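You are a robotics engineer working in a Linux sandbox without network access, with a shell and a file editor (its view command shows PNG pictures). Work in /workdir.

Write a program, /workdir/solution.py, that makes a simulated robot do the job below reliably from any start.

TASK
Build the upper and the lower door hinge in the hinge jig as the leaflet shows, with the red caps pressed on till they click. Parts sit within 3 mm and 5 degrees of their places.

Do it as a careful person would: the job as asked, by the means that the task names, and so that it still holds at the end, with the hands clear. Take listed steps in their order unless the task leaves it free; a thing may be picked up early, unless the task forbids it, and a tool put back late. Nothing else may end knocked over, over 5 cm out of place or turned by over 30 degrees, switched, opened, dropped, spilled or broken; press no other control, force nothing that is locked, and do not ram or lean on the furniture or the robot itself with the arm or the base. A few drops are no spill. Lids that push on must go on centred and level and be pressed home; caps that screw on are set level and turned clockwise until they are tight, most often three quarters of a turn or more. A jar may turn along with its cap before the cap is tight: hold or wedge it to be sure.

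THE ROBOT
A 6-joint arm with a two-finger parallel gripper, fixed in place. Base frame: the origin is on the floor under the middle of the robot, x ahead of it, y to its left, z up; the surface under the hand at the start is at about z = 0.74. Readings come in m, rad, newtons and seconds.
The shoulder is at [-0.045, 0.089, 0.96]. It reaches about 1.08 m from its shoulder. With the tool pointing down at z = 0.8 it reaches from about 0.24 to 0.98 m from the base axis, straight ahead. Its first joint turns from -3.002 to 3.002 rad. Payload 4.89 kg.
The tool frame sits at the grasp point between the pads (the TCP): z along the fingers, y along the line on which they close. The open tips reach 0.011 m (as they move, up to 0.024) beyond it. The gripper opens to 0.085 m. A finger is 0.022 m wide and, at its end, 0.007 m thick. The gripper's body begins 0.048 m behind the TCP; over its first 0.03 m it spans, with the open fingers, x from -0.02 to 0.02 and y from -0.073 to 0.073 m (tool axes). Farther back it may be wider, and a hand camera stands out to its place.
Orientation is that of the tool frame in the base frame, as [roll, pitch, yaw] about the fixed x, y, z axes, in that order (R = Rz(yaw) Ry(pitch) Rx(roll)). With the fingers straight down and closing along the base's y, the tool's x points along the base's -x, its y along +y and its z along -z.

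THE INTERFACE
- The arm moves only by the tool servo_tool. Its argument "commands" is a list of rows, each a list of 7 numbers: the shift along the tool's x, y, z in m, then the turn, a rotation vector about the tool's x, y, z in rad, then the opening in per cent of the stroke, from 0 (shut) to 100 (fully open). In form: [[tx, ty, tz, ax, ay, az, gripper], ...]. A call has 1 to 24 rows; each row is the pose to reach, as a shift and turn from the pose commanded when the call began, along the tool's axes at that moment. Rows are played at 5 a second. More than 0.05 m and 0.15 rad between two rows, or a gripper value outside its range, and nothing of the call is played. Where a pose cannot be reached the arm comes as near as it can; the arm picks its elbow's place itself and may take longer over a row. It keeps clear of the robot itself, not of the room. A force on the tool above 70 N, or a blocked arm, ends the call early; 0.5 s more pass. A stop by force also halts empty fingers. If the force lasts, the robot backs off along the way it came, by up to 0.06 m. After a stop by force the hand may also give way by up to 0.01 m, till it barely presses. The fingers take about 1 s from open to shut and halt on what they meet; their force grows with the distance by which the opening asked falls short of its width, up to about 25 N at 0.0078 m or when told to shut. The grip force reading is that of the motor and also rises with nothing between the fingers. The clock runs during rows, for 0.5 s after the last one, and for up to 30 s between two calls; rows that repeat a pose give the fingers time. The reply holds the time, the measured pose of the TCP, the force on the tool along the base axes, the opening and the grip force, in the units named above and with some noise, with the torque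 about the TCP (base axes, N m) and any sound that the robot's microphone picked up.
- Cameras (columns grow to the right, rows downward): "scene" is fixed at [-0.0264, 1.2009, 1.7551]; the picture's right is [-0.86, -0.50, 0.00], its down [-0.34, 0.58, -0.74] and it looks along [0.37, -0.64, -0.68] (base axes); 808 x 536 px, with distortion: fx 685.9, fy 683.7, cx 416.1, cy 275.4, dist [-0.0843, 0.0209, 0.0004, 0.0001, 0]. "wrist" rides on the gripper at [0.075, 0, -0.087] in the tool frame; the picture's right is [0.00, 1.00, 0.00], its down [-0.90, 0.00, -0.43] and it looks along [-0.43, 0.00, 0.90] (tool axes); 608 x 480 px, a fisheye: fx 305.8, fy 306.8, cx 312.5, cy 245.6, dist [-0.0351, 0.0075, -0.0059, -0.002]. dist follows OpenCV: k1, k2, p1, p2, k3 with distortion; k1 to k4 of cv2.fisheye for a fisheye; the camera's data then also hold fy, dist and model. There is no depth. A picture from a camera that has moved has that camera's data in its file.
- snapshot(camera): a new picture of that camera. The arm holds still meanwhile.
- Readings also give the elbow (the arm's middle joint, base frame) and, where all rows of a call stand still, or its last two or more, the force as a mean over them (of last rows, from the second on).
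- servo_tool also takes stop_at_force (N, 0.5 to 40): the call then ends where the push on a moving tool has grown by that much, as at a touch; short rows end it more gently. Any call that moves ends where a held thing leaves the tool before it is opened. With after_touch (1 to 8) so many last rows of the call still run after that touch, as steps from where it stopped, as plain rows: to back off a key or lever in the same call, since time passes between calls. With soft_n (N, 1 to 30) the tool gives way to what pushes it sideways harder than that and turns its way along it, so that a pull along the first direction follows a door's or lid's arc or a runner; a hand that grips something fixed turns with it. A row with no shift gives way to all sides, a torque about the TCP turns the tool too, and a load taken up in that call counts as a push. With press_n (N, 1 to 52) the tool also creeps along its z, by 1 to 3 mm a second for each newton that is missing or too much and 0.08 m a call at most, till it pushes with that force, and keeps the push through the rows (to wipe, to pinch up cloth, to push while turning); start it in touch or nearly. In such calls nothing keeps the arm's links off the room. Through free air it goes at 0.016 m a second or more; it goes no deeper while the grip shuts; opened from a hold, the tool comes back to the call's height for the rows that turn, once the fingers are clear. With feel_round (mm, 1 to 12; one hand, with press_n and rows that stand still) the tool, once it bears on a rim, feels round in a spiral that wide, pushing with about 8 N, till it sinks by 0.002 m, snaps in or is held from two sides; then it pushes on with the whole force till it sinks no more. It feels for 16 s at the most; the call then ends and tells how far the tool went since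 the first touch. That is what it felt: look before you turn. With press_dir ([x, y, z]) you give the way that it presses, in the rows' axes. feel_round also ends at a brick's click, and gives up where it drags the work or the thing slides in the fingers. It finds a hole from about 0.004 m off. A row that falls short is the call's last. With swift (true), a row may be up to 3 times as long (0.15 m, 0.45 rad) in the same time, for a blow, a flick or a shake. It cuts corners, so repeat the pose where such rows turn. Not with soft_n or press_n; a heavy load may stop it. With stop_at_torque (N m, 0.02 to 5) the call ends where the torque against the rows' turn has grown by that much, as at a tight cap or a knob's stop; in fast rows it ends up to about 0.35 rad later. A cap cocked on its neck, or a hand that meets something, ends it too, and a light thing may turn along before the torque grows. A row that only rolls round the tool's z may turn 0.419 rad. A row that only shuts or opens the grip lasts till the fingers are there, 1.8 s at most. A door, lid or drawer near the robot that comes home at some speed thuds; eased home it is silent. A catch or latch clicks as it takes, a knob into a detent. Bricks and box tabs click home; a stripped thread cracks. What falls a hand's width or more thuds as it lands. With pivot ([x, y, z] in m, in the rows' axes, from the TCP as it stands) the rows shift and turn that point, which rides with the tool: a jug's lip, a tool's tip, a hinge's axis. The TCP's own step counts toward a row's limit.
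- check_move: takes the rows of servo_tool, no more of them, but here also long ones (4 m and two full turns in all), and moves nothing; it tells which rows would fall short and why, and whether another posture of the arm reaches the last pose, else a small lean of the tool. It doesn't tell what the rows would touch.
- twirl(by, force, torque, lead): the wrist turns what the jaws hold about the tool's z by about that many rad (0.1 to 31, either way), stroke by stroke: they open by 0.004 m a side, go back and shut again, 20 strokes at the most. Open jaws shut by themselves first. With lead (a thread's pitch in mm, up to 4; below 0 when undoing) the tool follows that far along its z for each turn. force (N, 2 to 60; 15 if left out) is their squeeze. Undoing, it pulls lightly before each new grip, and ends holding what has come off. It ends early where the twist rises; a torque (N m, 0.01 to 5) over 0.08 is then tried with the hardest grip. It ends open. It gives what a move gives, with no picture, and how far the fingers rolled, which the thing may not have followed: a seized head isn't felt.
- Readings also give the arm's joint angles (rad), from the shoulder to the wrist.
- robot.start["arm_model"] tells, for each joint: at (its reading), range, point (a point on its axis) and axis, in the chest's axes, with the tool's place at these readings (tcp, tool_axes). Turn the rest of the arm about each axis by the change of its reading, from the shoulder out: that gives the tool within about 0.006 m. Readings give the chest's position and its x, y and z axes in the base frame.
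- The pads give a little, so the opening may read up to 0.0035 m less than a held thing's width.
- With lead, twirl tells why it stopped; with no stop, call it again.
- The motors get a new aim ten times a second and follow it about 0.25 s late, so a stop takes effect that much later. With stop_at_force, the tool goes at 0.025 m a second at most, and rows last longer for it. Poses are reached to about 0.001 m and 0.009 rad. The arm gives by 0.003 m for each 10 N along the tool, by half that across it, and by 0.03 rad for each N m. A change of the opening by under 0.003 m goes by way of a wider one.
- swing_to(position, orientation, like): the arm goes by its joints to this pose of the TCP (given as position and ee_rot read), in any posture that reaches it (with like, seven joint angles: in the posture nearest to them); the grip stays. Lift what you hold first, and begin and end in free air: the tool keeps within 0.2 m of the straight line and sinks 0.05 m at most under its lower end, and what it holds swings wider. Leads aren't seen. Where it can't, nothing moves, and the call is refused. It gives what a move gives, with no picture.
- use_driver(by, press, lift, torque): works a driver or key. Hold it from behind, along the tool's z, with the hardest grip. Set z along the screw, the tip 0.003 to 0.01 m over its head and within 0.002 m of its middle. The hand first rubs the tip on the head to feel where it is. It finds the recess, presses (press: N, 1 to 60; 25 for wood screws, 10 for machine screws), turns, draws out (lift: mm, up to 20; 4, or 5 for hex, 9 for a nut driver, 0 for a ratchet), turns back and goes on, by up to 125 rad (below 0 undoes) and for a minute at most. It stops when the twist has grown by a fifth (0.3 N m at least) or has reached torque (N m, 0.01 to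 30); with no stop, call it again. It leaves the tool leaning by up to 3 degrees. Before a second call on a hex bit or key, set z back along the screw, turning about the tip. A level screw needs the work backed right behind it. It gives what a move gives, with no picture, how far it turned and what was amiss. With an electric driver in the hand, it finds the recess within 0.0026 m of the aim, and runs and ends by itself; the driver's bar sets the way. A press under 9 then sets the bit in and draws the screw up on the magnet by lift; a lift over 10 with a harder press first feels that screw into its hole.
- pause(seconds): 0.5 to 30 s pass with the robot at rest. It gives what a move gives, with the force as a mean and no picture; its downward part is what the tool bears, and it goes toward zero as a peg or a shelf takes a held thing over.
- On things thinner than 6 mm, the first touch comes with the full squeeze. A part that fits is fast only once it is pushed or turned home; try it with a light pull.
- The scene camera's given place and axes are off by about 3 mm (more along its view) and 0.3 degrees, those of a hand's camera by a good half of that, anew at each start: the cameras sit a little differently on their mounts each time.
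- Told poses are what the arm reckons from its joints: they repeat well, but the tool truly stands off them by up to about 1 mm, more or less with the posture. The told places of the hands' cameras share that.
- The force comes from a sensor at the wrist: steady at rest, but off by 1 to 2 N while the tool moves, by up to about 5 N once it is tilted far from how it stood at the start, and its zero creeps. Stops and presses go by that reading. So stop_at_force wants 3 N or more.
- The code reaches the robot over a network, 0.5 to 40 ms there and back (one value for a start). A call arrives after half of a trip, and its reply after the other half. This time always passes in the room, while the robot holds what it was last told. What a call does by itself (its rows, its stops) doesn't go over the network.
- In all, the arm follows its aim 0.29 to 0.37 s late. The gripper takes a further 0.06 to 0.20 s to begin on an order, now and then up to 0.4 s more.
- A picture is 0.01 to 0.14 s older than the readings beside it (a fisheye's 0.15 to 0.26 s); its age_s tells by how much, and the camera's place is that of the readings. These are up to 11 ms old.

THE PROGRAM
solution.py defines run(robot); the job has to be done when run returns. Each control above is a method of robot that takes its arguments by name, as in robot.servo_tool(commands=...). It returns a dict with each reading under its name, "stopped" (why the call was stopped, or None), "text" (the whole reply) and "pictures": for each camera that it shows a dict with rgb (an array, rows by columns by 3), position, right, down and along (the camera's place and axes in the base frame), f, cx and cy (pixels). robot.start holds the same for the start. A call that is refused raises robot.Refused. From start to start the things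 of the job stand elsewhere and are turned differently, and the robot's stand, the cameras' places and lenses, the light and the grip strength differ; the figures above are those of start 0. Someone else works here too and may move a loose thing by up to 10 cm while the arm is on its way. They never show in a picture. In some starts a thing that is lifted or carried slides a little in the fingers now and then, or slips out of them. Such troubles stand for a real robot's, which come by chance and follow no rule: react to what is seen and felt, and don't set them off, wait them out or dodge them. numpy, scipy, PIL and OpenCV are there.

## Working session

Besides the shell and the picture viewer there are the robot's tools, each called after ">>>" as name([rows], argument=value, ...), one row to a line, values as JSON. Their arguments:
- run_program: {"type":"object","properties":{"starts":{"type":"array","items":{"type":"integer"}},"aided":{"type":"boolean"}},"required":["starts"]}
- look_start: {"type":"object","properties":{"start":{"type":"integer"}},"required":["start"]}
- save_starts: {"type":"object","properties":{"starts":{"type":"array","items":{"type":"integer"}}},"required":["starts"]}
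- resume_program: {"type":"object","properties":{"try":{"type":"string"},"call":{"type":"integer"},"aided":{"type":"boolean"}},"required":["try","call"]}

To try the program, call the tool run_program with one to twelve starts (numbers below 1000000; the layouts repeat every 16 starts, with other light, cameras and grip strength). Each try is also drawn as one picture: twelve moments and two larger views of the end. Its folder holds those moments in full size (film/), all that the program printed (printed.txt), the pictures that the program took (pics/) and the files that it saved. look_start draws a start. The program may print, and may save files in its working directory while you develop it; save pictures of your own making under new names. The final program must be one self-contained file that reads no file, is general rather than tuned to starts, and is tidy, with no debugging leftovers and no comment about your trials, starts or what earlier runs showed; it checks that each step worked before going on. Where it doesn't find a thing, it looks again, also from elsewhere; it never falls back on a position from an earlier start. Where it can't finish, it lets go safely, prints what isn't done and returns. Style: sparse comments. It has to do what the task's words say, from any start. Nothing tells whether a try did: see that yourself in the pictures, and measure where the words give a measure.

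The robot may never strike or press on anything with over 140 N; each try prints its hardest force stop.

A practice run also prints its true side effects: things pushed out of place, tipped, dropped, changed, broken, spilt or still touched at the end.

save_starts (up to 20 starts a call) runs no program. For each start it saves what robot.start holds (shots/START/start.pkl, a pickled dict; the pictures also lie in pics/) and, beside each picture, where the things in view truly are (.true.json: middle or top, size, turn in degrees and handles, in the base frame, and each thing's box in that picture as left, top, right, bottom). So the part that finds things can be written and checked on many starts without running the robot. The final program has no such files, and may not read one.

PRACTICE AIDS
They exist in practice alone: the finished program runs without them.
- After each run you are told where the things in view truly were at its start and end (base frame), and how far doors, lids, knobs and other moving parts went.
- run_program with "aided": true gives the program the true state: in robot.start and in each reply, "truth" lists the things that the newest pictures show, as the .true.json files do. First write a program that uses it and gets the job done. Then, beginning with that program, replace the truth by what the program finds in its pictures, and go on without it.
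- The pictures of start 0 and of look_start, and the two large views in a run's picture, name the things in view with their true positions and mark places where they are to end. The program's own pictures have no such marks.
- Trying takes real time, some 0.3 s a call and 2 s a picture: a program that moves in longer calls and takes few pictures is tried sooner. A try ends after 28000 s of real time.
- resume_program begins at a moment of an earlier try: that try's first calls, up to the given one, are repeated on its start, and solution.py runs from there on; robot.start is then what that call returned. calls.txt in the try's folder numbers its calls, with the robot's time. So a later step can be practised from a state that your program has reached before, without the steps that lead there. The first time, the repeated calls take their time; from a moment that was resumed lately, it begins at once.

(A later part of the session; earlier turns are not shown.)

```bash
cd /workdir/dev/src; cat h_job.py
```

```text
# ---------------------------------------------------------------- the job

# The leaflet's steps: part, which way up, turn, height of its seat over the jig, and how far the fingers stay over that.
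LEAFLET_STEPS = (('pin', UPRIGHT, 0, 0, 0), ('bracket', UPRIGHT, 0, 5.6, 0), ('bush', UPRIGHT, 0, 25.6, 0),
                 ('leaf', UPRIGHT, -np.pi / 2, 29.6, 0), ('bush', INVERTED, 0, 43.6, 12),
                 ('washer', UPRIGHT, 0, 59.6, -2), ('cap', UPRIGHT, 0, 64.5, 0))
PIN_TIP, RING_HEIGHT = 74 * MM, 4 * MM
SURVEY = ((-0.33, -0.14), (-0.33, 0.15), (0.0, 0.17), (0.33, 0.15), (0.33, -0.14), (0.0, -0.17))
SURVEY_STYLES = ((1, 0, 0.29), (0.6, -1.2, 0.25), (1.4, 1.2, 0.25), (1.15, 2.4, 0.22))
MOST_TRIES = 14


class Step:
    """A part's place in the jig. Perched is the part, with a view of it, while it is on its pin but not on its seat."""

    def __init__(self, name, goal, ledge, entry):
        self.name, self.goal, self.ledge, self.entry = name, goal, ledge, entry
        self.tries, self.trouble, self.perched = 0, None, None


def steps_for(jig):
    for name, rest, yaw, seat, ledge in LEAFLET_STEPS:
        for (x, _), size, hinge in zip(STATIONS, ('short', 'long'), ('upper', 'lower')):
            kind = name if name in ROUND else f'{size} {name}'
            pose = jig @ flat(x * MM, 0, seat * MM, yaw) @ Pose(lie(kind, rest).p * Z, lie(kind, rest).R)
            yield Step(f"{'top ' * (rest == INVERTED)}{name} of the {hinge} hinge", Part(kind, rest, pose), ledge * MM,
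                       RING_HEIGHT if name == 'pin' else PIN_TIP - seat * MM)


class Trouble(Exception):
    """A step went wrong; it may be tried again."""


def tool_yaw(tool):
    return np.arctan2(-tool.R[0, 1], tool.R[1, 1])


def seen_at(distance, angle, aside):
    """The point of the tool frame at a distance from the camera, some way towards the fingers and aside."""
    return MOUNT.p + distance * turn((-aside, -angle, 0)) @ Z


def find_in_jig(views, world, step, highest=0.0):
    """A step's part as the views show it, on its seat or up to a height over it; None if they do not show it there."""
    goal, best, most = step.goal, None, 0.53
    screens = [thing for thing in world.screens(goal.middle) if thing[1] is not goal.pose]
    for height in np.arange(0, highest + MM, 0.004) if views else ():
        spread = np.array([0.5 * MM, 0.5 * MM, 0.0015, 0.015, 0.015, 0.02]) * (3 if height else 1)
        pose, share, _ = refine(views, goal.shape, goal.pose.raised(height), spread, (5, 4, 3, 2)[not height:], screens)
        if goal.kind in ('bush', 'washer', 'cap'):
            share *= 0.35 + 0.65 * np.mean([colour_support(view, goal.at(pose), BY_HUE) for view in views])
        if share - 0.05 * bool(height) > most and pose.p[2] > goal.pose.p[2] - 0.003:
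            best, most = goal.at(pose), share - 0.05 * bool(height)
    return best


def is_seated(part, goal):
    return part is not None and norm(part.pose.p - goal.pose.p) < 0.0028 and norm(rotvec(part.pose.R @ goal.pose.R.T)) < 0.08


class Builder:
    def __init__(self, robot):
        self.robot, self.arm = robot, Arm(robot)
        self.mount, self.tint = MOUNT, None
        self.world = self.load = self.as_gripped = self.grasp = None
        self.steps, self.surveys = [], 0

    # ------------------------------------------------------------ moving and looking

    def picture(self, camera='wrist'):
        picture = self.robot.snapshot(camera=camera)['pictures'][camera]
        return View(picture, self.arm.pose, self.arm.gap, self.mount, self.tint) if camera == 'wrist' else View(picture)

    def carry_height(self):
        """Loads are carried low: just clear of the tallest part that is still to be fitted."""
        if self.load is None or self.world.off_jig(self.arm.aim.p) < 0.02:
            return CARRY_HEIGHT
        return min(CARRY_HEIGHT, 0.035 + max([0.016] + [step.goal.shape.high[2] for step in self.left_to_do()[1:]]))

    def travel(self, target, opening=None):
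        world, start, height = self.world, self.arm.aim, self.carry_height()
        hand = self.arm.gap if opening is None else opening, self.load
        onto_jig = self.load is not None and world.off_jig(target.p) < 0.02 < world.off_jig(start.p)
        stop = porch(world, start, target, *hand, height) if onto_jig else None
        legs = stop and [route(world, start, stop, *hand, height), route(world, stop, target, *hand)]
        path = legs[0] + legs[1] if legs and all(legs) else route(world, start, target, *hand, CARRY_HEIGHT if onto_jig else height)
        if path is None:
            raise Trouble('there is no clear way for the arm')
        self.arm.follow(path, opening, rest=2)
        self.confirm_load()
        if self.arm.stopped or norm(self.arm.pose.p - target.p) > 0.01:
            raise Trouble('the arm was held up on its way')

    def rise(self):
        height = self.world.bench + self.carry_height() - underside(self.arm.aim, self.arm.gap, self.load)
        if height > MM:
            first = self.arm.aim.raised(min(height, 0.012))
            self.arm.follow([first] + spaced(first, self.arm.aim.raised(height), 0.03, 0.1, False), rest=2)

    def look_at(self, target, distance, angle, yaws, aside=0.0):
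        """Views of a point with the tool at about these yaws, as far as the arm gets there."""
        base, views = posture(self.arm.aim)[0], []
        for yaw in sorted(yaws, key=lambda yaw: wrap(yaw - base), reverse=bool(wrap(tool_yaw(self.arm.aim) - base) > 0)):
            tool = viewpoint(self.world, target, seen_at(distance, angle, aside), yaw)
            if tool is not None:
                with contextlib.suppress(Trouble):
                    self.travel(tool, STROKE)
                    views.append(self.picture())
        self.world.views = (self.world.views + views)[-12:]
        return views

    def look_at_jig(self, spin=0.0):
        return self.look_at(self.world.jig((0.015, 0.015, 0.03)), 0.21, 0.15, self.world.front + spin + np.array([-1.2, 1.2]))

    # ------------------------------------------------------------ finding things

    def locate_jig(self):
        """Finds the jig from afar; where the arm hides it, the arm draws back and looks from other sides."""
        start, arm = self.robot.start['pictures'], self.arm
        scene, wrist = View(start['scene']), View(start['wrist'], arm.pose, arm.gap)
        self.tint = wrist.tint
        for spin in (0, 1.5, -1.5, 2.8, None):
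            jig, quality = max((find_jig([view]) for view in (scene, wrist)), key=lambda found: found[1])
            if quality > 0.38:
                return jig, scene
            if spin is not None:
                base = posture(arm.aim)[0]
                arm.follow(spaced(arm.aim, pose_at([base, 0.42, 1.2, -0.3, 0, spin]), 0.045, 0.135, True), STROKE, rest=2)
                scene, wrist = self.picture('scene'), self.picture()
        raise Trouble('the jig is not to be seen')

    def get_bearings(self):
        """Measures the jig, and the wrist camera's seat with it, from four sides."""
        jig, scene = self.locate_jig()
        world = self.world = World(jig)
        self.find_fixtures([scene])
        for attempt in range(3):
            views = self.look_at(world.jig((0.025, 0.01, 0.015)), 0.17, 0.3, world.front + attempt + np.arange(4) * np.pi / 2)
            jig, quality = find_jig(views)
            world.jig = jig if quality > 0.4 else world.jig
            jig, mount, quality = calibrate(views, world.jig)
            if quality > 0.6:
                world.jig, world.views, self.mount = jig, [], mount
                return
        raise Trouble('the jig could not be measured')

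    def find_fixtures(self, views):
        world = self.world
        board, quality = find_board(views, world.jig)
        if quality > 0.25:
            world.board = board
        if world.board is not None:
            world.board, _, _ = refine(views, BOARD, world.board, (0.005, 0.005, 1e-4, 1e-4, 1e-4, 0.03), (8, 6, 4, 3, 2),
                                       world.screens(world.jig.p))
        leaflet, quality = find_leaflet(views, world.jig)
        if quality > 0.25:
            world.leaflet = leaflet

    def survey(self):
        """Looks over the whole bench, each time from somewhat different places."""
        world, views = self.world, []
        spread, spin, distance = SURVEY_STYLES[self.surveys % len(SURVEY_STYLES)]
        self.surveys += 1
        for x, y in SURVEY:
            views += self.look_at(world.jig((spread * x, spread * y, -JIG_THICKNESS)), distance, 0.12, [world.front + spin])
        self.find_fixtures(views)
        for view in views:
            self.notice(view)

    def notice(self, view, near=None, within=np.inf):
        """Brings the list of loose parts up to date with a view; returns those that it saw."""
        world = self.world
        found, known, figure = find_parts(view, world, near, within), world.free_area(view), world.figure(view)
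        for old in list(world.loose):
            twins = [new for new in found if collide(new, old) or norm((new.middle - old.middle)[:2]) < 0.015]
            distance = norm(old.middle - view.pose.p)
            in_view = distance < SIGHT and view.within(view.project(old.pose(old.shape.hull)), known).mean() > 0.8
            searched = (near is None or norm((old.middle - near)[:2]) < within) and distance < 1.15 * old.doubt
            if in_view and searched and not twins:
                again = settle_on_edges([view], world, old)
                twins = [again] if again.outline > 0.62 else []
                found += twins
            if twins and old.doubt < 0.8 * min(new.doubt for new in twins) and old.quality > 0.62:
                found = [new for new in found if new not in twins]
            elif twins or in_view and (figure[view.silhouette(old.shape, old.pose) > 0].mean() < 0.12 or searched and old.quality < 0.7):
                world.loose.remove(old)
        world.loose += found
        return found

    def look_round(self, place):
        """Takes stock of the parts about a place."""
        place = place * (1, 1, 0) + Z * self.world.bench
        for view in self.look_at(place, 0.25, 0.1, tool_yaw(self.arm.aim) + np.array([0, 2.2])):
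            self.notice(view, place, 0.22)

    def candidates(self, goal, choosy):
        """The loose parts that would do for a goal, the most promising first."""
        perched = [step.perched[0] for step in self.steps if step.perched]
        parts = [part for part in self.world.loose if part.kind == goal.kind and part not in perched
                 and not (choosy and part.kind == 'bush' and part.spins and part.rest != goal.rest and part.kind not in self.world.astray)]
        return sorted(parts, key=lambda part: 0.3 * (part.rest != goal.rest) + 0.3 * (part.spins and part.rest != goal.rest)
                      - min(part.quality, 0.7) + 0.1 * norm((part.middle - self.arm.pose.p)[:2]) - (self.world.off_jig(part.middle) < 0)
                      + 0.25 * sum(norm(tool.p - part.middle) < 0.06 for tool in self.world.shunned))

    def suspects(self, goal):
        """The parts seen only from afar that may have been taken for something else."""
        kinds = [part.kind for part in self.world.loose + self.world.built]
        return [part for part in self.world.loose if (part.kind in ROUND) == (goal.kind in ROUND) and part.doubt > 0.24
                and (part.quality < 0.62 or part.fallen or kinds.count(part.kind) > sum(s.goal.kind == part.kind for s in self.steps))]

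    def seek(self, step):
        """A part for a step, as seen just now from close by, and that view."""
        world, goal, surveys = self.world, step.goal, 0
        for attempt in range(12):
            parts = self.candidates(goal, not surveys) or self.suspects(goal)
            if not parts and surveys == 2:
                break
            if not parts:
                if surveys:
                    world.astray.add(goal.kind)
                self.survey()
                surveys += 1
                continue
            part = parts[0]
            plan = part.kind == goal.kind and not part.fallen and plan_move(world, part, turns_of(goal), step.ledge, True, np.inf)
            yaw = tool_yaw(plan.pick.tool if plan else self.arm.aim) + 0.9 * (attempt // 2 + step.tries // 3)
            views = self.look_at(part.middle, 0.2, 0.05, [yaw], 0.35 * (-1) ** (attempt + step.tries))
            part.doubt = np.inf
            found = self.notice(views[0], part.middle, 0.15) if views else []
            world.loose = [other for other in world.loose if other is not part]
            for new in self.candidates(goal, not surveys):
                if new in found and norm((new.middle - part.middle)[:2]) < 0.04 and new.doubt < 0.26 + 0.05 * attempt:
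                    return new, views[0]
            if part.kind == goal.kind and not any(new.kind == goal.kind and norm(new.middle - part.middle) < 0.12 for new in found):
                self.look_round(part.middle)
        step.tries += 3
        raise Trouble('it is nowhere to be seen')

    # ------------------------------------------------------------ handling

    def take(self, part, plan, view):
        """Hovers over the part, makes sure that it is still there, and grips it."""
        arm, world, grasp, pick = self.arm, self.world, plan.grasp, plan.pick
        height = max(headroom(part, grasp, pick.tool) + 0.016, 0.035)
        world.shunned.append(pick.tool)
        self.travel(pick.tool.raised(height), pick.opening)
        close = self.picture()
        now = settle_on_edges([close], world, pick.part, 0.7)
        if now.outline < 0.45 or norm(now.middle - part.middle) > 0.003:
            raise Trouble('it is no longer where it was')
        now = settle_on_edges([view, close], world, now, 0.6)
        tool = now.pose @ grasp.tool
        arm.move(tool.raised(height - 0.008))
        arm.move(tool, stop_at_force=6)
        if arm.pose.p[2] > tool.p[2] + 0.002:
            raise Trouble('the fingers met something')
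        arm.settle(tool, Z * 0.02, 0.9 * MM)
        off = (arm.pose.inv() @ now.pose)(grasp.point) - grasp.tool.inv()(grasp.point)
        arm.grip(0)
        if not -0.0036 < arm.gap - grasp.width < 0.0016:
            arm.grip(pick.opening)
            raise Trouble('the fingers did not close on it as they should')
        world.shunned.pop()
        world.loose.remove(part)
        self.load = self.as_gripped = plan.place.part.at(grasp.tool.inv().moved(off * (1, 0, 1)))
        self.grasp = grasp
        self.rise()
        self.confirm_load()

    def confirm_load(self):
        if self.load is not None and (self.arm.gap < self.grasp.width - 0.004 or 'left the tool' in (self.arm.stopped or '')):
            self.world.astray.add(self.load.kind)
            self.load = None
            raise Trouble('it slipped from the fingers')

    def measure_load(self, margin):
        """Looks whether the part has slid or swung between the pads; such a reading has to fit better by a margin."""
        view, load = self.picture(), self.as_gripped
        point, camera, down = load.pose(self.grasp.point), self.mount.inv(), -Z @ view.tool.R * (1, 0, 1)
        held = lambda x: load.pose.turned(Y * x[2], point).moved(np.cross(Y, down) * x[0] + down * x[1])
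        sight = Sight(view, load.shape, lambda x: camera @ held(x), [(pads(view.gap), view.tool)], view.beside_links)
        x = adjust([sight], (0.3 * MM, 0.3 * MM, 0.005), (3, 2))
        plain = best = sight.support(x)[0]
        swings = [(0, 0), *itertools.product((-0.2, -0.1, 0.1, 0.2), [0] if load.kind in ROUND else [0, -0.02, 0.02])]
        for slide, (swing, lever) in itertools.product((0, 0.003, 0.006, 0.009), swings):
            spread = 0.15 * MM + abs(swing * lever) / 3, 0.004, 0.1 + abs(swing) / 2
            trial = adjust([sight], spread, (5, 3, 2), (swing * lever, slide, swing))
            share = sight.support(trial)[0]
            if share > max(best, plain + margin) and (abs(trial[1]) > 0.0028 or abs(trial[2]) > 0.08):
                x, best = trial, share
        self.load = load.at(held(x))
        self.load.quality = best

    def aim_load(self, target, entry, margin=0.12):
        """Brings the load over its target; returns the tool's pose at the seat."""
        self.travel((target.pose @ self.load.pose.inv()).raised(entry + 0.016))
        self.measure_load(margin)
        seat = target.pose @ self.load.pose.inv()
        if skeleton(seat) is None:
            raise Trouble('it has swung too far in the fingers')
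        self.arm.move(seat.raised(entry + 0.003))
        self.arm.settle(seat.raised(entry + 0.003), self.load.pose.p, 0.7 * MM)
        self.confirm_load()
        return seat

    def lower(self, seat, entry):
        """Lowers the load by touch, slowly where it may catch; tells how far short of the seat it stopped."""
        arm = self.arm
        heights, height = [], arm.aim.p[2] - seat.p[2]
        while height > -0.005:
            height -= 0.002 if height > entry - 0.004 or height < 0.018 else 0.005
            heights.append(arm.aim.raised(seat.p[2] + height - arm.aim.p[2]))
        if heights:
            arm.follow(heights, stop_at_force=5)
        self.confirm_load()
        return arm.pose.p[2] - seat.p[2]

    def let_go(self, opening):
        self.arm.grip(opening)
        self.load = None
        self.rise()

    def set_down(self, place):
        self.lower(self.aim_load(place.part, 0.003), 0.003)
        self.let_go(place.opening)
        self.world.loose.append(Part(place.part.kind, place.part.rest, place.part.pose, 0.7, 0.3))

    def insert(self, step, place):
        """Puts the load on its seat in the jig; tells whether it was felt to get there."""
        arm, entry = self.arm, step.entry
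        tolerance = 0.0022 if step.goal.kind == 'pin' else 0.004
        arm.clicked = False
        for margin in (0.12, 0.04, 1):
            seat = self.aim_load(place.part, entry, margin)
            short = self.lower(seat, entry)
            for _ in range(3):
                if short < tolerance or arm.clicked:
                    break
                arm.follow([arm.aim], rest=2, press_n=9, feel_round=3, press_dir=list(map(float, -Z @ arm.aim.R)))
                self.confirm_load()
                before, short = short, self.lower(seat, entry)
                if short > before - 0.001:
                    break
            if short < max(entry - 0.005, tolerance) or arm.clicked:
                break
            arm.shift(Z * 0.015)
        else:
            self.world.shunned.append(place.tool)
            raise Trouble('it does not go on')
        if step.goal.kind == 'cap':
            self.press(15)
        self.let_go(place.opening)
        return arm.clicked if step.goal.kind == 'cap' else abs(short) < tolerance

    def press(self, force):
        """Pushes down, a little at a time, till the cap clicks or the force is reached."""
        arm, pushed = self.arm, 0
        while not arm.clicked and arm.force[2] < force and pushed < force / 1500:
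            pushed += 0.003
            arm.shift(-Z * 0.003, rest=2)
        if arm.force[2] > 4:
            arm.shift(Z * min(pushed, arm.force[2] / 2500))

    def press_cap(self, cap, goal):
        """Presses on a cap's top with the shut fingertips; tells whether it clicked or would go no further."""
        arm = self.arm
        top = Pose(goal.pose(Z * (goal.shape.high[2] + tip_reach(0))), looking_down(self.world.front))
        self.travel(top.raised(cap.pose.p[2] - goal.pose.p[2] + 0.02), 0)
        arm.move(top.raised(-0.003), step=0.003, stop_at_force=5)
        arm.clicked = False
        self.press(45)
        home = arm.clicked or abs(arm.pose.p[2] - top.p[2]) < 0.0015
        self.rise()
        return home

    def free_hand(self):
        """Takes the hand up, and sets down what it still holds."""
        self.rise()
        self.confirm_load()
        if self.load is not None:
            spot = laid(self.load.kind, self.load.rest, free_spot(self.world))
            place = best_stance(self.world, turns_of(spot, True), self.grasp, lambda tool: norm(rotvec(tool.R @ self.arm.aim.R.T)))
            if place is None:
                raise Trouble('there is no place to set it down')
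            self.set_down(place)

    # ------------------------------------------------------------ the steps

    def work_on(self, step):
        """Takes a part into the jig or, if it lies awkwardly, one move nearer to that."""
        world, perched, step.perched = self.world, step.perched, None
        part, view = perched or self.seek(step)
        plan = plan_transfer(world, part, step.goal, step.ledge)
        if plan is None:
            return self.make_room(part)
        self.take(part, plan, view)
        if not plan.into_jig:
            return self.set_down(plan.place)
        felt = self.insert(step, plan.place)
        if felt and is_seated(find_in_jig([self.picture()], world, step), step.goal):
            world.built.append(step.goal)
        else:
            self.inspect(step, felt)

    def make_room(self, part):
        """Moves the nearest neighbour of a part that the hand cannot get at to a free spot."""
        world = self.world
        for other in sorted(world.loose, key=lambda other: norm(other.middle - part.middle))[1:4]:
            targets = turns_of(laid(other.kind, other.rest, free_spot(world)), True)
            plan = norm(other.middle - part.middle) < 0.1 and plan_move(world, other, targets, 0, False, np.inf)
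            if plan:
                self.take(other, plan, world.views[-1])
                return self.set_down(plan.place)
        world.shunned.append(part.pose)
        raise Trouble('the hand cannot get at it')

    def inspect(self, step, felt=False):
        """Looks at the jig: do bare pins still stand, is the step's part on its pin, and what lies about there?"""
        world, views = self.world, self.look_at_jig(0.4 * (step.tries % 3 - 1))
        for pin, bracket in zip(self.steps[:2], self.steps[2:4]):
            if pin.goal in world.built and bracket.goal not in world.built and views and not find_in_jig(views, world, pin):
                if bracket is not step or not find_in_jig(views, world, step, step.entry):
                    world.built.remove(pin.goal)
                    world.astray.add('pin')
        part = find_in_jig(views, world, step, step.entry)
        if part and step.goal.kind == 'cap' and not felt:
            done = self.press_cap(part, step.goal)
        else:
            done = is_seated(part, step.goal) or felt and part is None and step.goal.kind != 'pin'
        if done:
            world.built.append(step.goal)
            return
        world.astray.add(step.goal.kind)
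        for view in views:
            self.notice(view, world.jig((0.03, 0.02, 0)), 0.22)
        if part:
            world.loose = [other for other in world.loose if not collide(other, part)] + [part]
            step.perched, step.trouble = (part, views[-1]), 'it does not go down to its seat'

    def recover(self, step):
        """After a mishap: frees the hand and looks at what has happened."""
        world, place = self.world, self.arm.pose.p
        self.free_hand()
        world.views = []
        if world.off_jig(place) < 0.1 and step.goal.kind in world.astray:
            self.inspect(step)
        if step.goal not in world.built and not step.perched:
            self.look_round(place)

    def check_hinges(self):
        """The steps whose parts are not seen in their places, of those that can be seen at the end."""
        steps = [step for step in self.steps if step.goal.kind not in ('pin', 'bush', 'washer')]
        for spin in (0, 0.7, -0.7):
            views = self.look_at_jig(spin) if steps else []
            steps = [step for step in steps if not is_seated(find_in_jig(views, self.world, step), step.goal)]
        return steps

    def left_to_do(self):
        return [step for step in self.steps if step.goal not in self.world.built]

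    def build(self):
        self.get_bearings()
        world, self.steps = self.world, list(steps_for(self.world.jig))
        self.survey()
        while self.left_to_do():
            step = self.left_to_do()[0]
            step.tries += 1
            if step.tries > MOST_TRIES:
                raise Trouble(f'at the {step.name}, {step.trouble or "it does not get there"}')
            try:
                self.work_on(step)
            except (Trouble, self.robot.Refused) as trouble:
                step.trouble = trouble
                for _ in range(3):
                    with contextlib.suppress(Trouble, self.robot.Refused):
                        self.recover(step)
                        break
                if self.load is not None:
                    raise
            if step.goal in world.built:
                world.astray &= {part.kind for part in world.loose if part.leans or world.off_jig(part.middle) < 0.03}

    def withdraw(self):
        """Lets go of what the hand may still hold, on the first thing below it, and takes the hand clear."""
        if self.load is not None:
            self.arm.shift(-Z * 0.15, step=0.01, stop_at_force=5)
            self.let_go(self.grasp.width + 0.014)
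        if self.world is not None:
            self.rise()
            if skeleton(self.arm.aim.raised(0.06)) is not None:
                self.arm.shift(Z * 0.06)


def run(robot):
    builder = Builder(robot)
    try:
        builder.build()
        unseen = ', '.join(step.name for step in builder.check_hinges())
        print(f'All parts are fitted, but these are not seen in their places: {unseen}.' if unseen else 'Both hinges are built.')
    except (Trouble, robot.Refused) as trouble:
        left = ', '.join(step.name for step in builder.left_to_do()) if builder.steps else 'both hinges'
        print(f'Stopped: {trouble}. Not done: {left}.')
    finally:
        builder.withdraw()
```

```bash
cd /workdir/dev; cat lg.py; cat cs.py; cat t21.py; python lg.py 010_start68 86 96
```

```text
"""lg.py RUN a b : calls with force, gap, truth of things near the tool"""
from t1 import *
import sys,glob
def load(run):
    d=glob.glob(f'/workdir/runs/{int(run):03d}_*')[0] if str(run).isdigit() else glob.glob(f'/workdir/runs/{run}*')[0]
    return d,*pickle.load(open(d+'/log.pkl','rb'))
def restore(d,st,log):
    import json
    from PIL import Image
    pic=dict(log[st['call']-1][2]['pictures'][st['cam']])
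    files=sorted((f for f in glob.glob(d+'/pics/*.png') if '/000_' not in f),key=lambda f:int(f.split('/')[-1].split('_')[0]))
    pic['rgb']=np.array(Image.open(files[sum(n=='snapshot' for n,_,_ in log[:st['call']-1])]))
    v=View(pic,Pose(*st['tool']),st['gap'],Pose(*st['mount']),st['tint']) if st['cam']=='wrist' else View(pic)
    v.rgb=pic['rgb']; w=None
    if st['world']:
        W=st['world']; w=World(Pose(*W['jig'])); w.astray=W.get('astray',set()); w.board=W['board'] and Pose(*W['board']); w.leaflet=W['leaflet'] and Pose(*W['leaflet'])
        for k in('loose','built'): setattr(w,k,[Part(a,RESTS[a][b] if isinstance(b,int) else b,Pose(p,R),q,di) for a,b,p,R,q,di in W[k]])
    return v,w
if __name__=='__main__':
    d,log,views,start=load(sys.argv[1]); a,b=int(sys.argv[2]),int(sys.argv[3]); near=float(sys.argv[4]) if len(sys.argv)>4 else .08
    by={v['call']:v['by'] for v in views}; p=np.zeros(3)
    for i in range(a,b+1):
        n,k,r=log[i-1]
        if n=='snapshot':
            print(i,'snap',by.get(i),'|','; '.join(f"{t['name'].replace('hinge ','')} {np.round(np.array(t['centre'])*1e3).astype(int)} y{t['yaw']:.0f} t{t['tilt']:.0f}" for t in r.get('truth',[]) if 'centre' in t and norm(np.array(t['centre'][:2])-p[:2])<near))
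        else:
            p=np.array(r['position'])
            print(i,f"t{r['t']:.0f} rows{len(k.get('commands',[]))}",{a:b for a,b in k.items() if a not in('commands','press_dir')} or '',(p*1e3).round(1),np.degrees(r['ee_rot']).round(1),'f',r['force'],f"gap {r['finger_gap']*1e3:.1f}",(r['stopped'] or '')[:50],r.get('heard',''))
"""cs.py RUN [starts]: compact story of drops and recoveries"""
import sys,glob,re
for d in sorted(glob.glob(f'/workdir/runs/{int(sys.argv[1]):03d}_*'),key=lambda d:int(d.split('start')[-1])):
    if len(sys.argv)>2 and d.split('start')[-1] not in sys.argv[2:]: continue
    L=[l.rstrip() for l in open(d+'/printed.txt') if l.strip()]; print('##',d[-11:],L[-2][:90],L[-1]); cur=None; odd=False
    for l in L:
        m=re.match(r'\[ *(\d+) +(\d+)s\] *(.*)',l)
        if not m: continue
        c,t,x=m[1],m[2],m[3]
        if x.startswith('CHAOS drop') or x.startswith('TROUBLE') and cur is None:
            if cur: print(cur[:600])
            cur=f'  {c}: '+(re.sub(r'near jig xy|CHAOS |\.| +',' ',x) if x[0]=='C' else x[8:60]); cur=re.sub(r'(?<=\S) +',' ',cur)
        elif cur is None: continue
        elif x.startswith('TROUBLE') and ('slipped' not in x or not cur.endswith(']')): cur+=f' !{c}:'+' '.join(x.split()[3:])[-22:]
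        elif x.startswith('seek'):
            e=re.search(r'ERR \[(.*?)\] tilt (-?\d+)',x); err=max(abs(float(v)) for v in e[1].split()) if e else 0
            cur+=f" seek{c}/{x.split('/')[1][0]}"+(f'(e{err:.0f},t{e[2]})' if e and(err>2.5 or abs(int(e[2]))>4) else '')
        elif x.startswith('take'): cur+=' spot' if 'SPOT' in x else ' jig'
        elif x.startswith('survey'): cur+=' S'
        elif x.startswith('inspect perched True'): cur+=' PERCHED'
        elif x.startswith(('make_room','plan_transfer','STOP','REFUSED')): cur+=' '+x[:13]
        elif 'DONE' in x: print(cur[:600],'OK',c); cur=None
    if cur: print(cur[:600])
"""t21.py RUN call [near_x near_y]: trace options of find_parts"""
from lg import *
import sol
d,log,views,start=load(sys.argv[1]); c=int(sys.argv[2])
st=[v for v in views if v['call']==c][0]; v,w=restore(d,st,log)
w.views=[restore(d,s,log)[0] for s in [s for s in views if s['call']<c and s['by']=='look_at'][-8:]]
og=sol.guesses
def g(view,world,patch,pixels,ways):
    r=list(og(view,world,patch,pixels,ways)); print('blob',np.mean(pixels[::-1],1).round(),len(pixels[0]),[(nm(p),round(p.quality,2),round(np.degrees(p.pose.yaw))) for p in sorted(r,key=lambda p:-p.quality)[:4]],
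       np.r_[np.percentile(view.red[pixels], 70), np.percentile(view.blue[pixels], 30), np.percentile(view.light[pixels], (15, 85))].round(2)); return r
sol.guesses=g
os_=sol.settle_on_edges
def s(views,world,part,freedom=1):
    r=os_(views,world,part,freedom)
    if views[0] is v and len(views)==1: print('    fit',nm(r),ps(Pose(r.middle,r.pose.R)),f'q{r.quality:.2f} out{r.outline:.2f} col{colour_support(v,r):.2f} reg{region_support(v,world,r):.2f}')
    return r
sol.settle_on_edges=s
near=np.array([float(sys.argv[3]),float(sys.argv[4]),.75]) if len(sys.argv)>3 else None
F=sol.find_parts(v,w,near,float(sys.argv[5]) if len(sys.argv)>5 else .05 if near is not None else np.inf)
for p in F: print('=>',nm(p),ps(Pose(p.middle,p.pose.R)),f'q{p.quality:.2f} d{p.doubt:.2f}')
fig=np.dstack([np.uint8(w.figure(v)*255*(0.4+0.6*w.free_area(v)))]*3)[::-1,::-1]
save('a.png',sheet([overlay(v,[(p.shape,p.pose,(255,0,255)) for p in F]+([(BOARD,w.board,(0,255,255))] if w.board else []),None,1.3),cv2.resize(fig,None,fx=1.3,fy=1.3)],2))
86 t210 rows7  [543.4 281.3 900.4] [ 1.797e+02 -1.000e-01  1.114e+02] f [-0.2, 0.4, 0.5] gap 85.1  
87 snap look_at | long leaf [471 278 758] y-38 t0
88 t242 rows6  [672.6 348.2 858. ] [180.    0.  111.5] f [-0.3, 0.3, 0.5] gap 85.1  
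89 snap look_at | pin [630 390 791] y47 t0
90 t275 rows14  [555.1 410.9 820.5] [-175.9   45.1  103. ] f [0.1, 2.2, 0.5] gap 13.7  
91 snap take | pin [630 390 791] y47 t0; short bracket [585 383 759] y-80 t177
92 t276 rows2  [555.2 411.  813. ] [-175.3   44.5  103.4] f [-0.2, 2.2, 0.6] gap 13.7  
93 t278 rows3 {'stop_at_force': 6} [555.3 411.1 790.9] [-175.3   44.5  103.5] f [0.0, 2.6, 0.4] gap 13.7 stopped in row 2: the force on the tool changed by 
94 t280 rows6  [555.  410.9 870.5] [-175.3   44.5  103.4] f [-0.1, 2.5, -0.1] gap 13.7  
95 t283 rows10  [675.2 276.7 904.5] [-179.9    0.5  134.2] f [-0.4, 0.5, 0.0] gap 85.1  
96 snap look_at | pin [630 255 791] y-87 t0
```

```bash
cd /workdir/dev; python lg.py 010_start69 172 178;  python lg.py 010_start72 397 403
```

```text
172 snap take | 
173 t335 rows2  [549.2 485.2 813.9] [-1.799e+02 -1.000e-01 -1.718e+02] f [-0.6, 0.4, 0.2] gap 37.5  
174 t336 rows2 {'stop_at_force': 6} [549.1 484.8 787.1] [-1.799e+02 -1.000e-01 -1.713e+02] f [-0.5, 0.2, 0.1] gap 37.5  
175 t338 rows3  [549.1 485.  789.4] [ 180.     0.  -171.2] f [-2.4, -0.7, 6.6] gap 0.0  
176 t340 rows3  [549.  485.  789.4] [ 1.800e+02  1.000e-01 -1.713e+02] f [-0.5, 0.1, 0.2] gap 38.1  
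177 t342 rows6  [548.9 484.7 867.1] [ 1.800e+02  1.000e-01 -1.713e+02] f [-0.4, 0.1, -0.4] gap 38.1  
178 t344 rows4  [598.3 492.6 901.3] [-1.799e+02  1.000e-01 -1.713e+02] f [-1.0, -0.2, -0.2] gap 85.3  
397 snap take | 
398 t883 rows2  [610.9 -23.5 797.9] [-180.    45.2 -134.7] f [-0.4, -1.8, 0.7] gap 27.6  
399 t885 rows2 {'stop_at_force': 6} [611.4 -23.4 771.3] [-180.    45.2 -135.2] f [-0.1, -2.3, -0.1] gap 27.6  
400 t887 rows3  [611.3 -23.4 771.3] [-180.    45.2 -135.2] f [0.2, -2.2, 0.4] gap 0.0  
401 t889 rows3  [611.4 -23.4 771.4] [-180.    45.2 -135.2] f [0.2, -1.9, 0.5] gap 28.1  
402 t890 rows6  [611.9 -22.9 869.8] [-180.    45.2 -135.2] f [-0.1, -2.0, 0.5] gap 28.1  
403 t893 rows9  [760.9  99.  904.4] [ 179.7   -0.2 -111.4] f [1.7, 0.6, 0.2] gap 85.3  
```

```bash
cd /workdir/dev; python lg.py 010_start69 166 186 0.2; grep -n "^\[1[678]" ../runs/010_start69/printed.txt | cut -c1-260;  python lg.py 010_start72 392 410 0.2; grep -n "^\[\(39\|40\|41\)" ../runs/010_start72/printed.txt | cut -c1-260
```

```text
166 t322 rows3  [579.7 221.1 816.1] [179.9  -0.3  89.6] f [-0.1, 0.2, 0.3] gap 27.9  
167 t324 rows5  [579.1 221.1 868.8] [179.9  -0.2  89.6] f [-0.8, 0.1, 0.0] gap 27.9  
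168 snap work_on | pin [580 390 791] y-68 t0; short bracket [595 390 780] y-90 t0; short leaf [581 375 802] y180 t0; flanged bush [580 390 788] y149 t0; pin [580 255 791] y-144 t0; long bracket [605 255 780] y-90 t0; long leaf [580 230 802] y-180 t0; flanged bush [580 255 788] y-21 t0; red locking cap [708 365 748] y-70 t0
169 t329 rows15  [604.7 562.8 859.6] [ 179.8   -0.2 -171.8] f [-0.2, 0.1, -0.2] gap 85.3  
170 snap look_at | pin [580 390 791] y-68 t0; short bracket [595 390 780] y-90 t0; short leaf [581 375 802] y180 t0; flanged bush [580 390 788] y149 t0; flanged bush [542 537 758] y-82 t180; nylon washer [592 649 761] y-82 t0; flanged bush [550 485 758] y-82 t180; nylon washer [599 598 761] y-82 t0; peg board [603 572 753] y-82 t0
171 t333 rows5  [549.9 485.2 821.6] [-1.799e+02 -1.000e-01 -1.718e+02] f [-0.2, 0.3, 0.7] gap 37.5  
172 snap take | pin [580 390 791] y-68 t0; short bracket [595 390 780] y-90 t0; short leaf [581 375 802] y180 t0; flanged bush [580 390 788] y149 t0; flanged bush [542 537 758] y-82 t180; nylon washer [592 649 761] y-82 t0; flanged bush [550 485 758] y-82 t180; nylon washer [599 598 761] y-82 t0; red locking cap [708 365 748] y-70 t0; peg board [603 572 753] y-82 t0
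173 t335 rows2  [549.2 485.2 813.9] [-1.799e+02 -1.000e-01 -1.718e+02] f [-0.6, 0.4, 0.2] gap 37.5  
174 t336 rows2 {'stop_at_force': 6} [549.1 484.8 787.1] [-1.799e+02 -1.000e-01 -1.713e+02] f [-0.5, 0.2, 0.1] gap 37.5  
175 t338 rows3  [549.1 485.  789.4] [ 180.     0.  -171.2] f [-2.4, -0.7, 6.6] gap 0.0  
176 t340 rows3  [549.  485.  789.4] [ 1.800e+02  1.000e-01 -1.713e+02] f [-0.5, 0.1, 0.2] gap 38.1  
177 t342 rows6  [548.9 484.7 867.1] [ 1.800e+02  1.000e-01 -1.713e+02] f [-0.4, 0.1, -0.4] gap 38.1  
178 t344 rows4  [598.3 492.6 901.3] [-1.799e+02  1.000e-01 -1.713e+02] f [-1.0, -0.2, -0.2] gap 85.3  
179 snap look_at | pin [580 390 791] y-68 t0; short bracket [595 390 780] y-90 t0; short leaf [581 375 802] y180 t0; flanged bush [580 390 788] y149 t0; flanged bush [542 537 758] y-82 t180; nylon washer [592 649 761] y-82 t0; flanged bush [550 485 758] y-82 t180; nylon washer [599 598 761] y-82 t0; red locking cap [708 365 748] y-70 t0; peg board [603 572 753] y-82 t0
180 t348 rows19  [514.3 520.3 901.1] [180.    0.3 -45.2] f [-0.4, 0.0, -0.2] gap 85.3  
181 snap look_at | pin [580 390 791] y-68 t0; short bracket [595 390 780] y-90 t0; short leaf [581 375 802] y180 t0; flanged bush [580 390 788] y149 t0; flanged bush [542 537 758] y-82 t180; nylon washer [592 649 761] y-82 t0; flanged bush [550 485 758] y-82 t180; nylon washer [599 598 761] y-82 t0; peg board [603 572 753] y-82 t0
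182 t354 rows15  [642.6 472.3 858.6] [ 179.8    0.2 -141.8] f [-0.6, -0.6, 0.3] gap 85.3  
183 snap look_at | pin [580 390 791] y-68 t0; short bracket [595 390 780] y-90 t0; short leaf [581 375 802] y180 t0; flanged bush [580 390 788] y149 t0; flanged bush [542 537 758] y-82 t180; nylon washer [592 649 761] y-82 t0; flanged bush [550 485 758] y-82 t180; nylon washer [599 598 761] y-82 t0; red locking cap [708 365 748] y-70 t0; peg board [603 572 753] y-82 t0
184 t358 rows5  [548.7 484.9 821.5] [-179.7    0.  -141.7] f [-0.3, -0.2, -0.2] gap 38.4  
185 snap take | pin [580 390 791] y-68 t0; short bracket [595 390 780] y-90 t0; short leaf [581 375 802] y180 t0; flanged bush [580 390 788] y149 t0; flanged bush [542 537 758] y-82 t180; nylon washer [592 649 761] y-82 t0; flanged bush [550 485 758] y-82 t180; nylon washer [599 598 761] y-82 t0; red locking cap [708 365 748] y-70 t0; peg board [603 572 753] y-82 t0
186 t359 rows2  [549.8 485.1 813.6] [ 1.799e+02  1.000e-01 -1.413e+02] f [-0.9, -0.2, 0.6] gap 38.4  
62:[162   313s] in hand [ 0.3  0.  -0.4] -0.2deg q0.67 ERR [ 0.2 -1.4  0.9] tilt -0 yaw -0
63:[165   320s] lower short 0.0 off [0.3 0.3] f[-0.4 -0.4 -2.3] 
64:[168   324s] find_in_jig leaf lower: [0.2 0.1 1.2] seated ERR [ 0.7 -0.3  0.6] tilt -0 yaw 0 
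65:[168   324s] work_on === DONE leaf of the lower hinge <3.1s>
66:[170   329s] seek bush/1 (549.0,485.1,757.6) y98.5 t180.0 q0.71 ERR [ 1.  -0.1  0.4] tilt 0 <2.4s>
67:[176   340s] TROUBLE in take the fingers did not close on it as they should
68:[181   348s] look_round  
69:[181   348s] recover RECOVERED 
70:[183   354s] seek bush/1 (549.0,485.3,757.6) y98.5 t180.0 q0.64 ERR [ 1.  -0.3  0.4] tilt 0 
71:[189   364s] take plan c0.67 w24 pick (549.0,485.3,786.7) y-141.5 t180.0 o38 jig (579.7,390.3,834.6) y179.9 t179.8 gap 23.9 
392 t875 rows19  [771.7  34.3 901.8] [-1.798e+02 -1.000e-01 -1.455e+02] f [0.4, 0.2, 0.6] gap 85.3  
393 snap look_at | pin [730 140 791] y-175 t0; short bracket [745 140 780] y-90 t0; short leaf [730 125 802] y-179 t0; flanged bush [730   5 788] y164 t0; flanged bush [622 -13 748] y-42 t0; pin [730   5 791] y1 t0; long bracket [756   5 780] y-90 t0; long leaf [730 -20 802] y-180 t0; flanged bush [730 140 788] y119 t0; flanged bush [730 140 806] y-109 t180; red locking cap [609 126 748] y19 t0
394 t878 rows9  [695.2  46.9 848.7] [-1.798e+02 -1.000e-01 -9.380e+01] f [1.8, 0.4, 0.5] gap 85.3  
395 snap look_at | pin [730 140 791] y-175 t0; short bracket [745 140 780] y-90 t0; short leaf [730 125 802] y-179 t0; flanged bush [730   5 788] y164 t0; flanged bush [622 -13 748] y-42 t0; pin [730   5 791] y1 t0; long bracket [756   5 780] y-90 t0; long leaf [730 -20 802] y-180 t0; flanged bush [730 140 788] y119 t0; flanged bush [730 140 806] y-109 t180; red locking cap [609 126 748] y19 t0
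396 t882 rows11  [610.9 -23.2 806.6] [ 179.8   44.7 -135.4] f [0.4, -2.0, 0.6] gap 27.6  
397 snap take | short leaf [730 125 802] y-179 t0; flanged bush [730   5 788] y164 t0; flanged bush [622 -13 748] y-42 t0; pin [730   5 791] y1 t0; long bracket [756   5 780] y-90 t0; long leaf [730 -20 802] y-180 t0; red locking cap [609 126 748] y19 t0
398 t883 rows2  [610.9 -23.5 797.9] [-180.    45.2 -134.7] f [-0.4, -1.8, 0.7] gap 27.6  
399 t885 rows2 {'stop_at_force': 6} [611.4 -23.4 771.3] [-180.    45.2 -135.2] f [-0.1, -2.3, -0.1] gap 27.6  
400 t887 rows3  [611.3 -23.4 771.3] [-180.    45.2 -135.2] f [0.2, -2.2, 0.4] gap 0.0  
401 t889 rows3  [611.4 -23.4 771.4] [-180.    45.2 -135.2] f [0.2, -1.9, 0.5] gap 28.1  
402 t890 rows6  [611.9 -22.9 869.8] [-180.    45.2 -135.2] f [-0.1, -2.0, 0.5] gap 28.1  
403 t893 rows9  [760.9  99.  904.4] [ 179.7   -0.2 -111.4] f [1.7, 0.6, 0.2] gap 85.3  
404 snap look_at | pin [730 140 791] y-175 t0; short bracket [745 140 780] y-90 t0; short leaf [730 125 802] y-179 t0; flanged bush [730   5 788] y164 t0; flanged bush [629  -7 748] y-37 t0; pin [730   5 791] y1 t0; long bracket [756   5 780] y-90 t0; long leaf [730 -20 802] y-180 t0; flanged bush [730 140 788] y119 t0; flanged bush [730 140 806] y-109 t180; red locking cap [624 234 748] y97 t0; red locking cap [609 126 748] y19 t0
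405 t898 rows20  [761.5  16.5 904.5] [1.800e+02 1.000e-01 1.113e+02] f [0.5, 0.8, 0.5] gap 85.3  
406 snap look_at | pin [730 140 791] y-175 t0; short bracket [745 140 780] y-90 t0; short leaf [730 125 802] y-179 t0; flanged bush [730   5 788] y164 t0; flanged bush [629  -7 748] y-37 t0; pin [730   5 791] y1 t0; long bracket [756   5 780] y-90 t0; long leaf [730 -20 802] y-180 t0; flanged bush [730 140 788] y119 t0; flanged bush [730 140 806] y-109 t180; red locking cap [609 126 748] y19 t0
407 t901 rows7  [629.6 -70.1 902. ] [-1.800e+02  1.000e-01  1.114e+02] f [1.3, 0.5, 0.0] gap 85.3  
408 snap look_at | flanged bush [730   5 788] y164 t0; flanged bush [629  -7 748] y-37 t0; pin [730   5 791] y1 t0; long bracket [756   5 780] y-90 t0; long leaf [730 -20 802] y-180 t0; red locking cap [609 126 748] y19 t0
409 t906 rows19  [638.8  18.2 902.6] [-179.9   -0.2 -122.7] f [1.0, 0.0, -0.1] gap 85.3  
410 snap look_at | pin [730 140 791] y-175 t0; short bracket [745 140 780] y-90 t0; short leaf [730 125 802] y-179 t0; flanged bush [730   5 788] y164 t0; flanged bush [629  -7 748] y-37 t0; pin [730   5 791] y1 t0; long bracket [756   5 780] y-90 t0; long leaf [730 -20 802] y-180 t0; flanged bush [730 140 788] y119 t0; flanged bush [730 140 806] y-109 t180; red locking cap [609 126 748] y19 t0
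147:[393   875s] look_round bush/0 (622.0,-12.9,748.1) y-0.0 t0.0 q0.80 
148:[393   875s] recover RECOVERED <2.4s>
149:[395   878s] seek bush/0 (622.1,-12.7,747.9) y-0.0 t0.0 q0.81 ERR [-0.1 -0.3  0.1] tilt -0 
150:[401   889s] TROUBLE in take the fingers did not close on it as they should
151:[406   898s] find_in_jig top bush lower: None ERR [ -0.   -0.2 -17.8] tilt -180 
152:[406   898s] inspect perched False 
153:[410   906s] look_round bush/0 (629.5,-6.7,748.0) y-0.0 t0.0 q0.79 
154:[410   906s] recover RECOVERED <3.2s>
155:[412   910s] seek bush/0 (629.3,-6.7,747.9) y0.0 t0.0 q0.80 ERR [-0.3 -0.3  0.1] tilt -0 
156:[418   920s] take plan c6.28 w14 pick (625.4,-21.3,771.4) y-105.0 t135.0 o28 SPOT (566.5,-139.8,765.9) y-150.0 t132.2 gap 13.5 
```

```bash
cd /workdir/dev; grep -n "^\[ \?\(8[0-9]\|9[0-9]\|1[0-9][0-9]\) " ../runs/010_start68/printed.txt | cut -c1-220 | head -40; python lg.py 010_start68 90 200 | grep -B1 "stop_at_force" | cut -c1-200 | head -40; cat t13.py; cat t1.py | head -60
```

```text
33:[ 87   210s] find_board [(676.2,593.6,739.5) y-89.3 t0.0, 0.9871] 
34:[ 87   210s] find_leaflet [(854.6,258.7,739.5) y-97.4 t0.0, 0.8833] 
35:[ 87   210s] survey bush/0 bush/0 bush/1 bush/1 cap/0 cap/0 longbra/0 longlea/0 shortbr/L shortle/0 washer/0 washer/0 <113.5s>
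36:[ 89   242s] seek short bracket/L (585.8,383.8,757.8) y-79.6 t177.0 q0.61 ERR [-0.8 -0.8  1.2] tilt 0 yaw -0 <172.4s>
37:[ 93   278s] TROUBLE in take the fingers met something
38:[ 98   288s] find_in_jig pin upper: [ 0.2  1.4 -0.1] seated ERR [ 0.1 -0.4  0.4] tilt -0 
39:[ 98   288s] find_in_jig pin lower: [-1.1 -0.6 -0.9] seated ERR [ 0.3 -0.4  0.6] tilt -0 
40:[ 98   288s] find_in_jig bracket upper: None ERR [-59.7  -7.4 -22. ] tilt 173 yaw 11 
41:[ 98   288s] inspect perched False <14.0s>
42:[103   311s] look_round pin/1 (560.3,375.4,747.4) y100.2 t95.3 q0.53 <133.1s>
43:[103   311s] recover RECOVERED <147.1s>
44:[116   365s] find_board [(677.1,590.6,739.5) y-89.2 t0.0, 0.9848] 
45:[116   365s] find_leaflet [(850.0,252.7,739.5) y-97.2 t0.0, 0.6982] 
46:[116   365s] survey bush/0 bush/1 bush/1 bush/0 cap/0 cap/0 longbra/0 longlea/0 shortbr/0 shortbr/0 shortle/0 washer/0 washer/0 <55.9s>
47:[122   405s] look_round  <5.5s>
48:[125   416s] seek short bracket/L (584.8,383.4,756.0) y-79.1 t173.3 q0.66 ERR [ 0.2 -0.4  1. ] tilt -0 yaw 0 <87.2s>
49:[130   457s] TROUBLE in take the fingers met something
50:[135   467s] find_in_jig pin upper: [-0.2  1.5 -0.1] seated ERR [ 0.1 -0.4  0.4] tilt -0 
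51:[135   467s] find_in_jig pin lower: [-0.9  0.8 -0. ] seated ERR [ 0.3 -0.4  0.6] tilt -0 
52:[135   467s] find_in_jig bracket upper: None ERR [-59.7  -8.4 -22. ] tilt 173 yaw 12 
53:[135   467s] inspect perched False <13.5s>
54:[139   486s] look_round short bracket/L (585.4,382.5,756.0) y-77.5 t177.0 q0.62 <155.3s>
55:[139   486s] recover RECOVERED <168.8s>
56:[141   519s] seek short bracket/L (584.5,382.3,756.2) y-77.6 t172.9 q0.61 ERR [ 0.5 -0.3  0.8] tilt 0 yaw -0 <60.2s>
57:[146   559s] TROUBLE in take the fingers met something
58:[151   568s] find_in_jig pin upper: [-0.5  0.6 -0.9] seated ERR [ 0.1 -0.4  0.4] tilt -0 
59:[151   568s] find_in_jig pin lower: [-0.4  1.1 -1.5] seated ERR [ 0.3 -0.4  0.6] tilt -0 
60:[151   568s] find_in_jig bracket upper: None ERR [-59.7  -8.4 -22. ] tilt 173 yaw 12 
61:[151   568s] inspect perched False <18.6s>
62:[155   595s] look_round short bracket/L (584.5,382.3,756.2) y-77.6 t172.9 q0.61 <65.8s>
63:[155   595s] recover RECOVERED <84.4s>
64:[157   628s] seek short bracket/L (584.7,382.3,756.1) y-78.1 t173.8 q0.61 ERR [ 0.3 -0.3  0.9] tilt -1 yaw 0 <21.4s>
65:[161   662s] TROUBLE in take the fingers met something
66:[166   671s] find_in_jig pin upper: [-0.2  0.3 -0.9] seated ERR [ 0.1 -0.4  0.4] tilt -0 
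67:[166   671s] find_in_jig pin lower: [-0.7  0.9 -0.3] seated ERR [ 0.3 -0.4  0.6] tilt -0 
68:[166   671s] find_in_jig bracket upper: None ERR [-59.7  -8.4 -22. ] tilt 173 yaw 12 
69:[166   671s] inspect perched False <12.6s>
70:[170   690s] look_round short bracket/L (584.7,382.3,756.1) y-78.1 t173.8 q0.61 <88.5s>
71:[170   690s] recover RECOVERED <101.1s>
72:[177   763s] look_round short bracket/L (584.9,382.4,756.6) y-78.0 t175.3 q0.61 <76.7s>
92 t276 rows2  [555.2 411.  813. ] [-175.3   44.5  103.4] f [-0.2, 2.2, 0.6] gap 13.7  
93 t278 rows3 {'stop_at_force': 6} [555.3 411.1 790.9] [-175.3   44.5  103.5] f [0.0, 2.6, 0.4] gap 13.7 stopped in row 2: the force on the tool changed by 
--
129 t455 rows2  [555.2 410.8 813. ] [171.1 -43.5 -72.4] f [-0.5, 2.0, 0.1] gap 16.5  
130 t457 rows3 {'stop_at_force': 6} [555.3 410.1 790.9] [171.7 -43.7 -73.4] f [-0.3, 2.6, -0.1] gap 16.5 stopped in row 2: the force on the tool changed by 
--
145 t557 rows2  [554.2 409.  814.7] [-171.1   42.4  109. ] f [-0.2, 2.1, 0.0] gap 17.6  
146 t559 rows3 {'stop_at_force': 6} [554.  408.8 791.1] [-171.1   42.4  109. ] f [-0.3, 2.6, 0.8] gap 17.6 stopped in row 2: the force on the tool changed by 
--
160 t660 rows2  [554.1 408.4 814. ] [171.7 -43.7 -71.8] f [0.3, 2.1, 0.4] gap 17.1  
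161 t662 rows3 {'stop_at_force': 6} [553.8 408.6 791.3] [171.7 -43.8 -72.3] f [0.2, 2.6, -0.1] gap 17.1 stopped in row 2: the force on the tool changed by 
--
197 t985 rows2  [554.6 408.2 813.7] [-170.9   43.4  108.9] f [-0.4, 2.6, 0.5] gap 17.1  
198 t987 rows3 {'stop_at_force': 6} [553.9 408.  791.5] [-170.9   43.5  108.9] f [-0.5, 2.5, 0.5] gap 17.1 stopped in row 2: the force on the tool changed by 
from lg import *
from t8 import truth_pose
import time
d,log,views,start=load(sys.argv[1]); ims=[]
for c in map(int,sys.argv[2:]):
    st=[v for v in views if v['call']==c][0]; v,w=restore(d,st,log)
    t=time.time(); F=find_parts(v,w); print(c,st['by'],f'{time.time()-t:.1f}s')
    for p in F: print('   ',p.kind,p.rest,ps(Pose(p.middle,p.pose.R)),f'q{p.quality:.2f} d{p.doubt:.2f}')
    ims.append(label(overlay(v,[(p.shape,p.pose,(255,0,255)) for p in F],None,1),str(c)))
save('a.png',sheet(ims,3))
from sol import *
import pickle
def tool_of(r): return Pose(r['position'],Rotation.from_euler('xyz',r['ee_rot']).as_matrix())
def save(n,im): cv2.imwrite('/workdir/tmp/'+n,np.ascontiguousarray(im[...,::-1]))
if __name__=='__main__':
    log,_=pickle.load(open('../runs/003_start0/log.pkl','rb'))
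    M=MOUNT@Pose(np.array([1.72,2.39,-1.9])*MM)
    out=[]
    for i in (3,41,43,46):
        v=View(log[i][2]['pictures']['wrist'],tool_of(log[i][1]),log[i][1]['finger_gap'],M)
        im=((v.rgb/255.)**.6*255).astype(np.uint8); e=grow(~v.open,1)&v.open; im[e]=(255,0,255); out.append(im[::-1,::-1])
    rows=[np.hstack(out[:3])]
    for s,c in ((8,'wrist'),(12,'scene')):
        d=pickle.load(open(f'../shots/{s}/start.pkl','rb')); v=View(d['pictures'][c],tool_of(d) if c=='wrist' else None)
        def cm(a,lo,hi): return cv2.applyColorMap((ramp(a,lo,hi)*255).astype(np.uint8),cv2.COLORMAP_TURBO)[...,::-1]
        rows.append(np.hstack([x[-480:,100:708] if c=='scene' else x[::-1,::-1] for x in (cm(v.red,-.2,.8),cm(v.blue,-1.2,.6),cm(v.light,-1.2,.8))]))
    save('a.png',np.vstack(rows))
def overlay(v,items,crop=None,sc=3,flip=True):
    """items: (shape,pose,colour)"""
    uvs=[]
    for sh,po,col in items:
        P,T,rim=sh.contour(po.inv()(v.pose.p)); uvs.append(v.project(po(P)))
    if crop is None: x=y=0; w,h=v.size
    else:
        c=(uvs[0].min(0)+uvs[0].max(0))/2; x,y,w,h=int(c[0]-crop),int(c[1]-crop),2*crop,2*crop
    im=cv2.warpAffine(v.rgb,np.array([[sc,0,(-x+.5)*sc-.5],[0,sc,(-y+.5)*sc-.5]],float),(int(w*sc),int(h*sc)),flags=cv2.INTER_CUBIC)
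    im=((im/255.)**.75*255).astype(np.uint8)
    for uv,(_,_,col) in zip(uvs,items):
        q=((uv-[x,y]+.5)*sc-.5).round().astype(int); q=q[(q>=0).all(1)&(q<im.shape[1::-1]).all(1)]
        im[q[:,1],q[:,0]]=col
    return np.ascontiguousarray(im[::-1,::-1] if flip and v.fisheye else im)
def label(im,t,at=(3,14)): cv2.putText(im,t,at,0,.45,(255,255,0),1,cv2.LINE_AA); return im
def sheet(ims,n):
    h=max(i.shape[0] for i in ims); w=max(i.shape[1] for i in ims)
    ims=[np.pad(i,((0,h-i.shape[0]),(0,w-i.shape[1]),(0,0))) for i in ims]; ims=ims+[ims[0]*0]*(-len(ims)%n)
    return np.vstack([np.hstack(ims[i:i+n]) for i in range(0,len(ims),n)])
def ps(P): return f'({P.p[0]*1e3:.1f},{P.p[1]*1e3:.1f},{P.p[2]*1e3:.1f}) yaw {np.degrees(P.yaw):.1f} tilt {np.degrees(np.arccos(np.clip(P.R[2,2],-1,1))):.1f}'
def nm(p): return f"{p.kind}/{'L' if p.leans else RESTS[p.kind].index(p.rest)}"
def goals(jig): return [(s.name,s.goal,s.ledge) for s in steps_for(jig)]
STEPS=LEAFLET_STEPS
```

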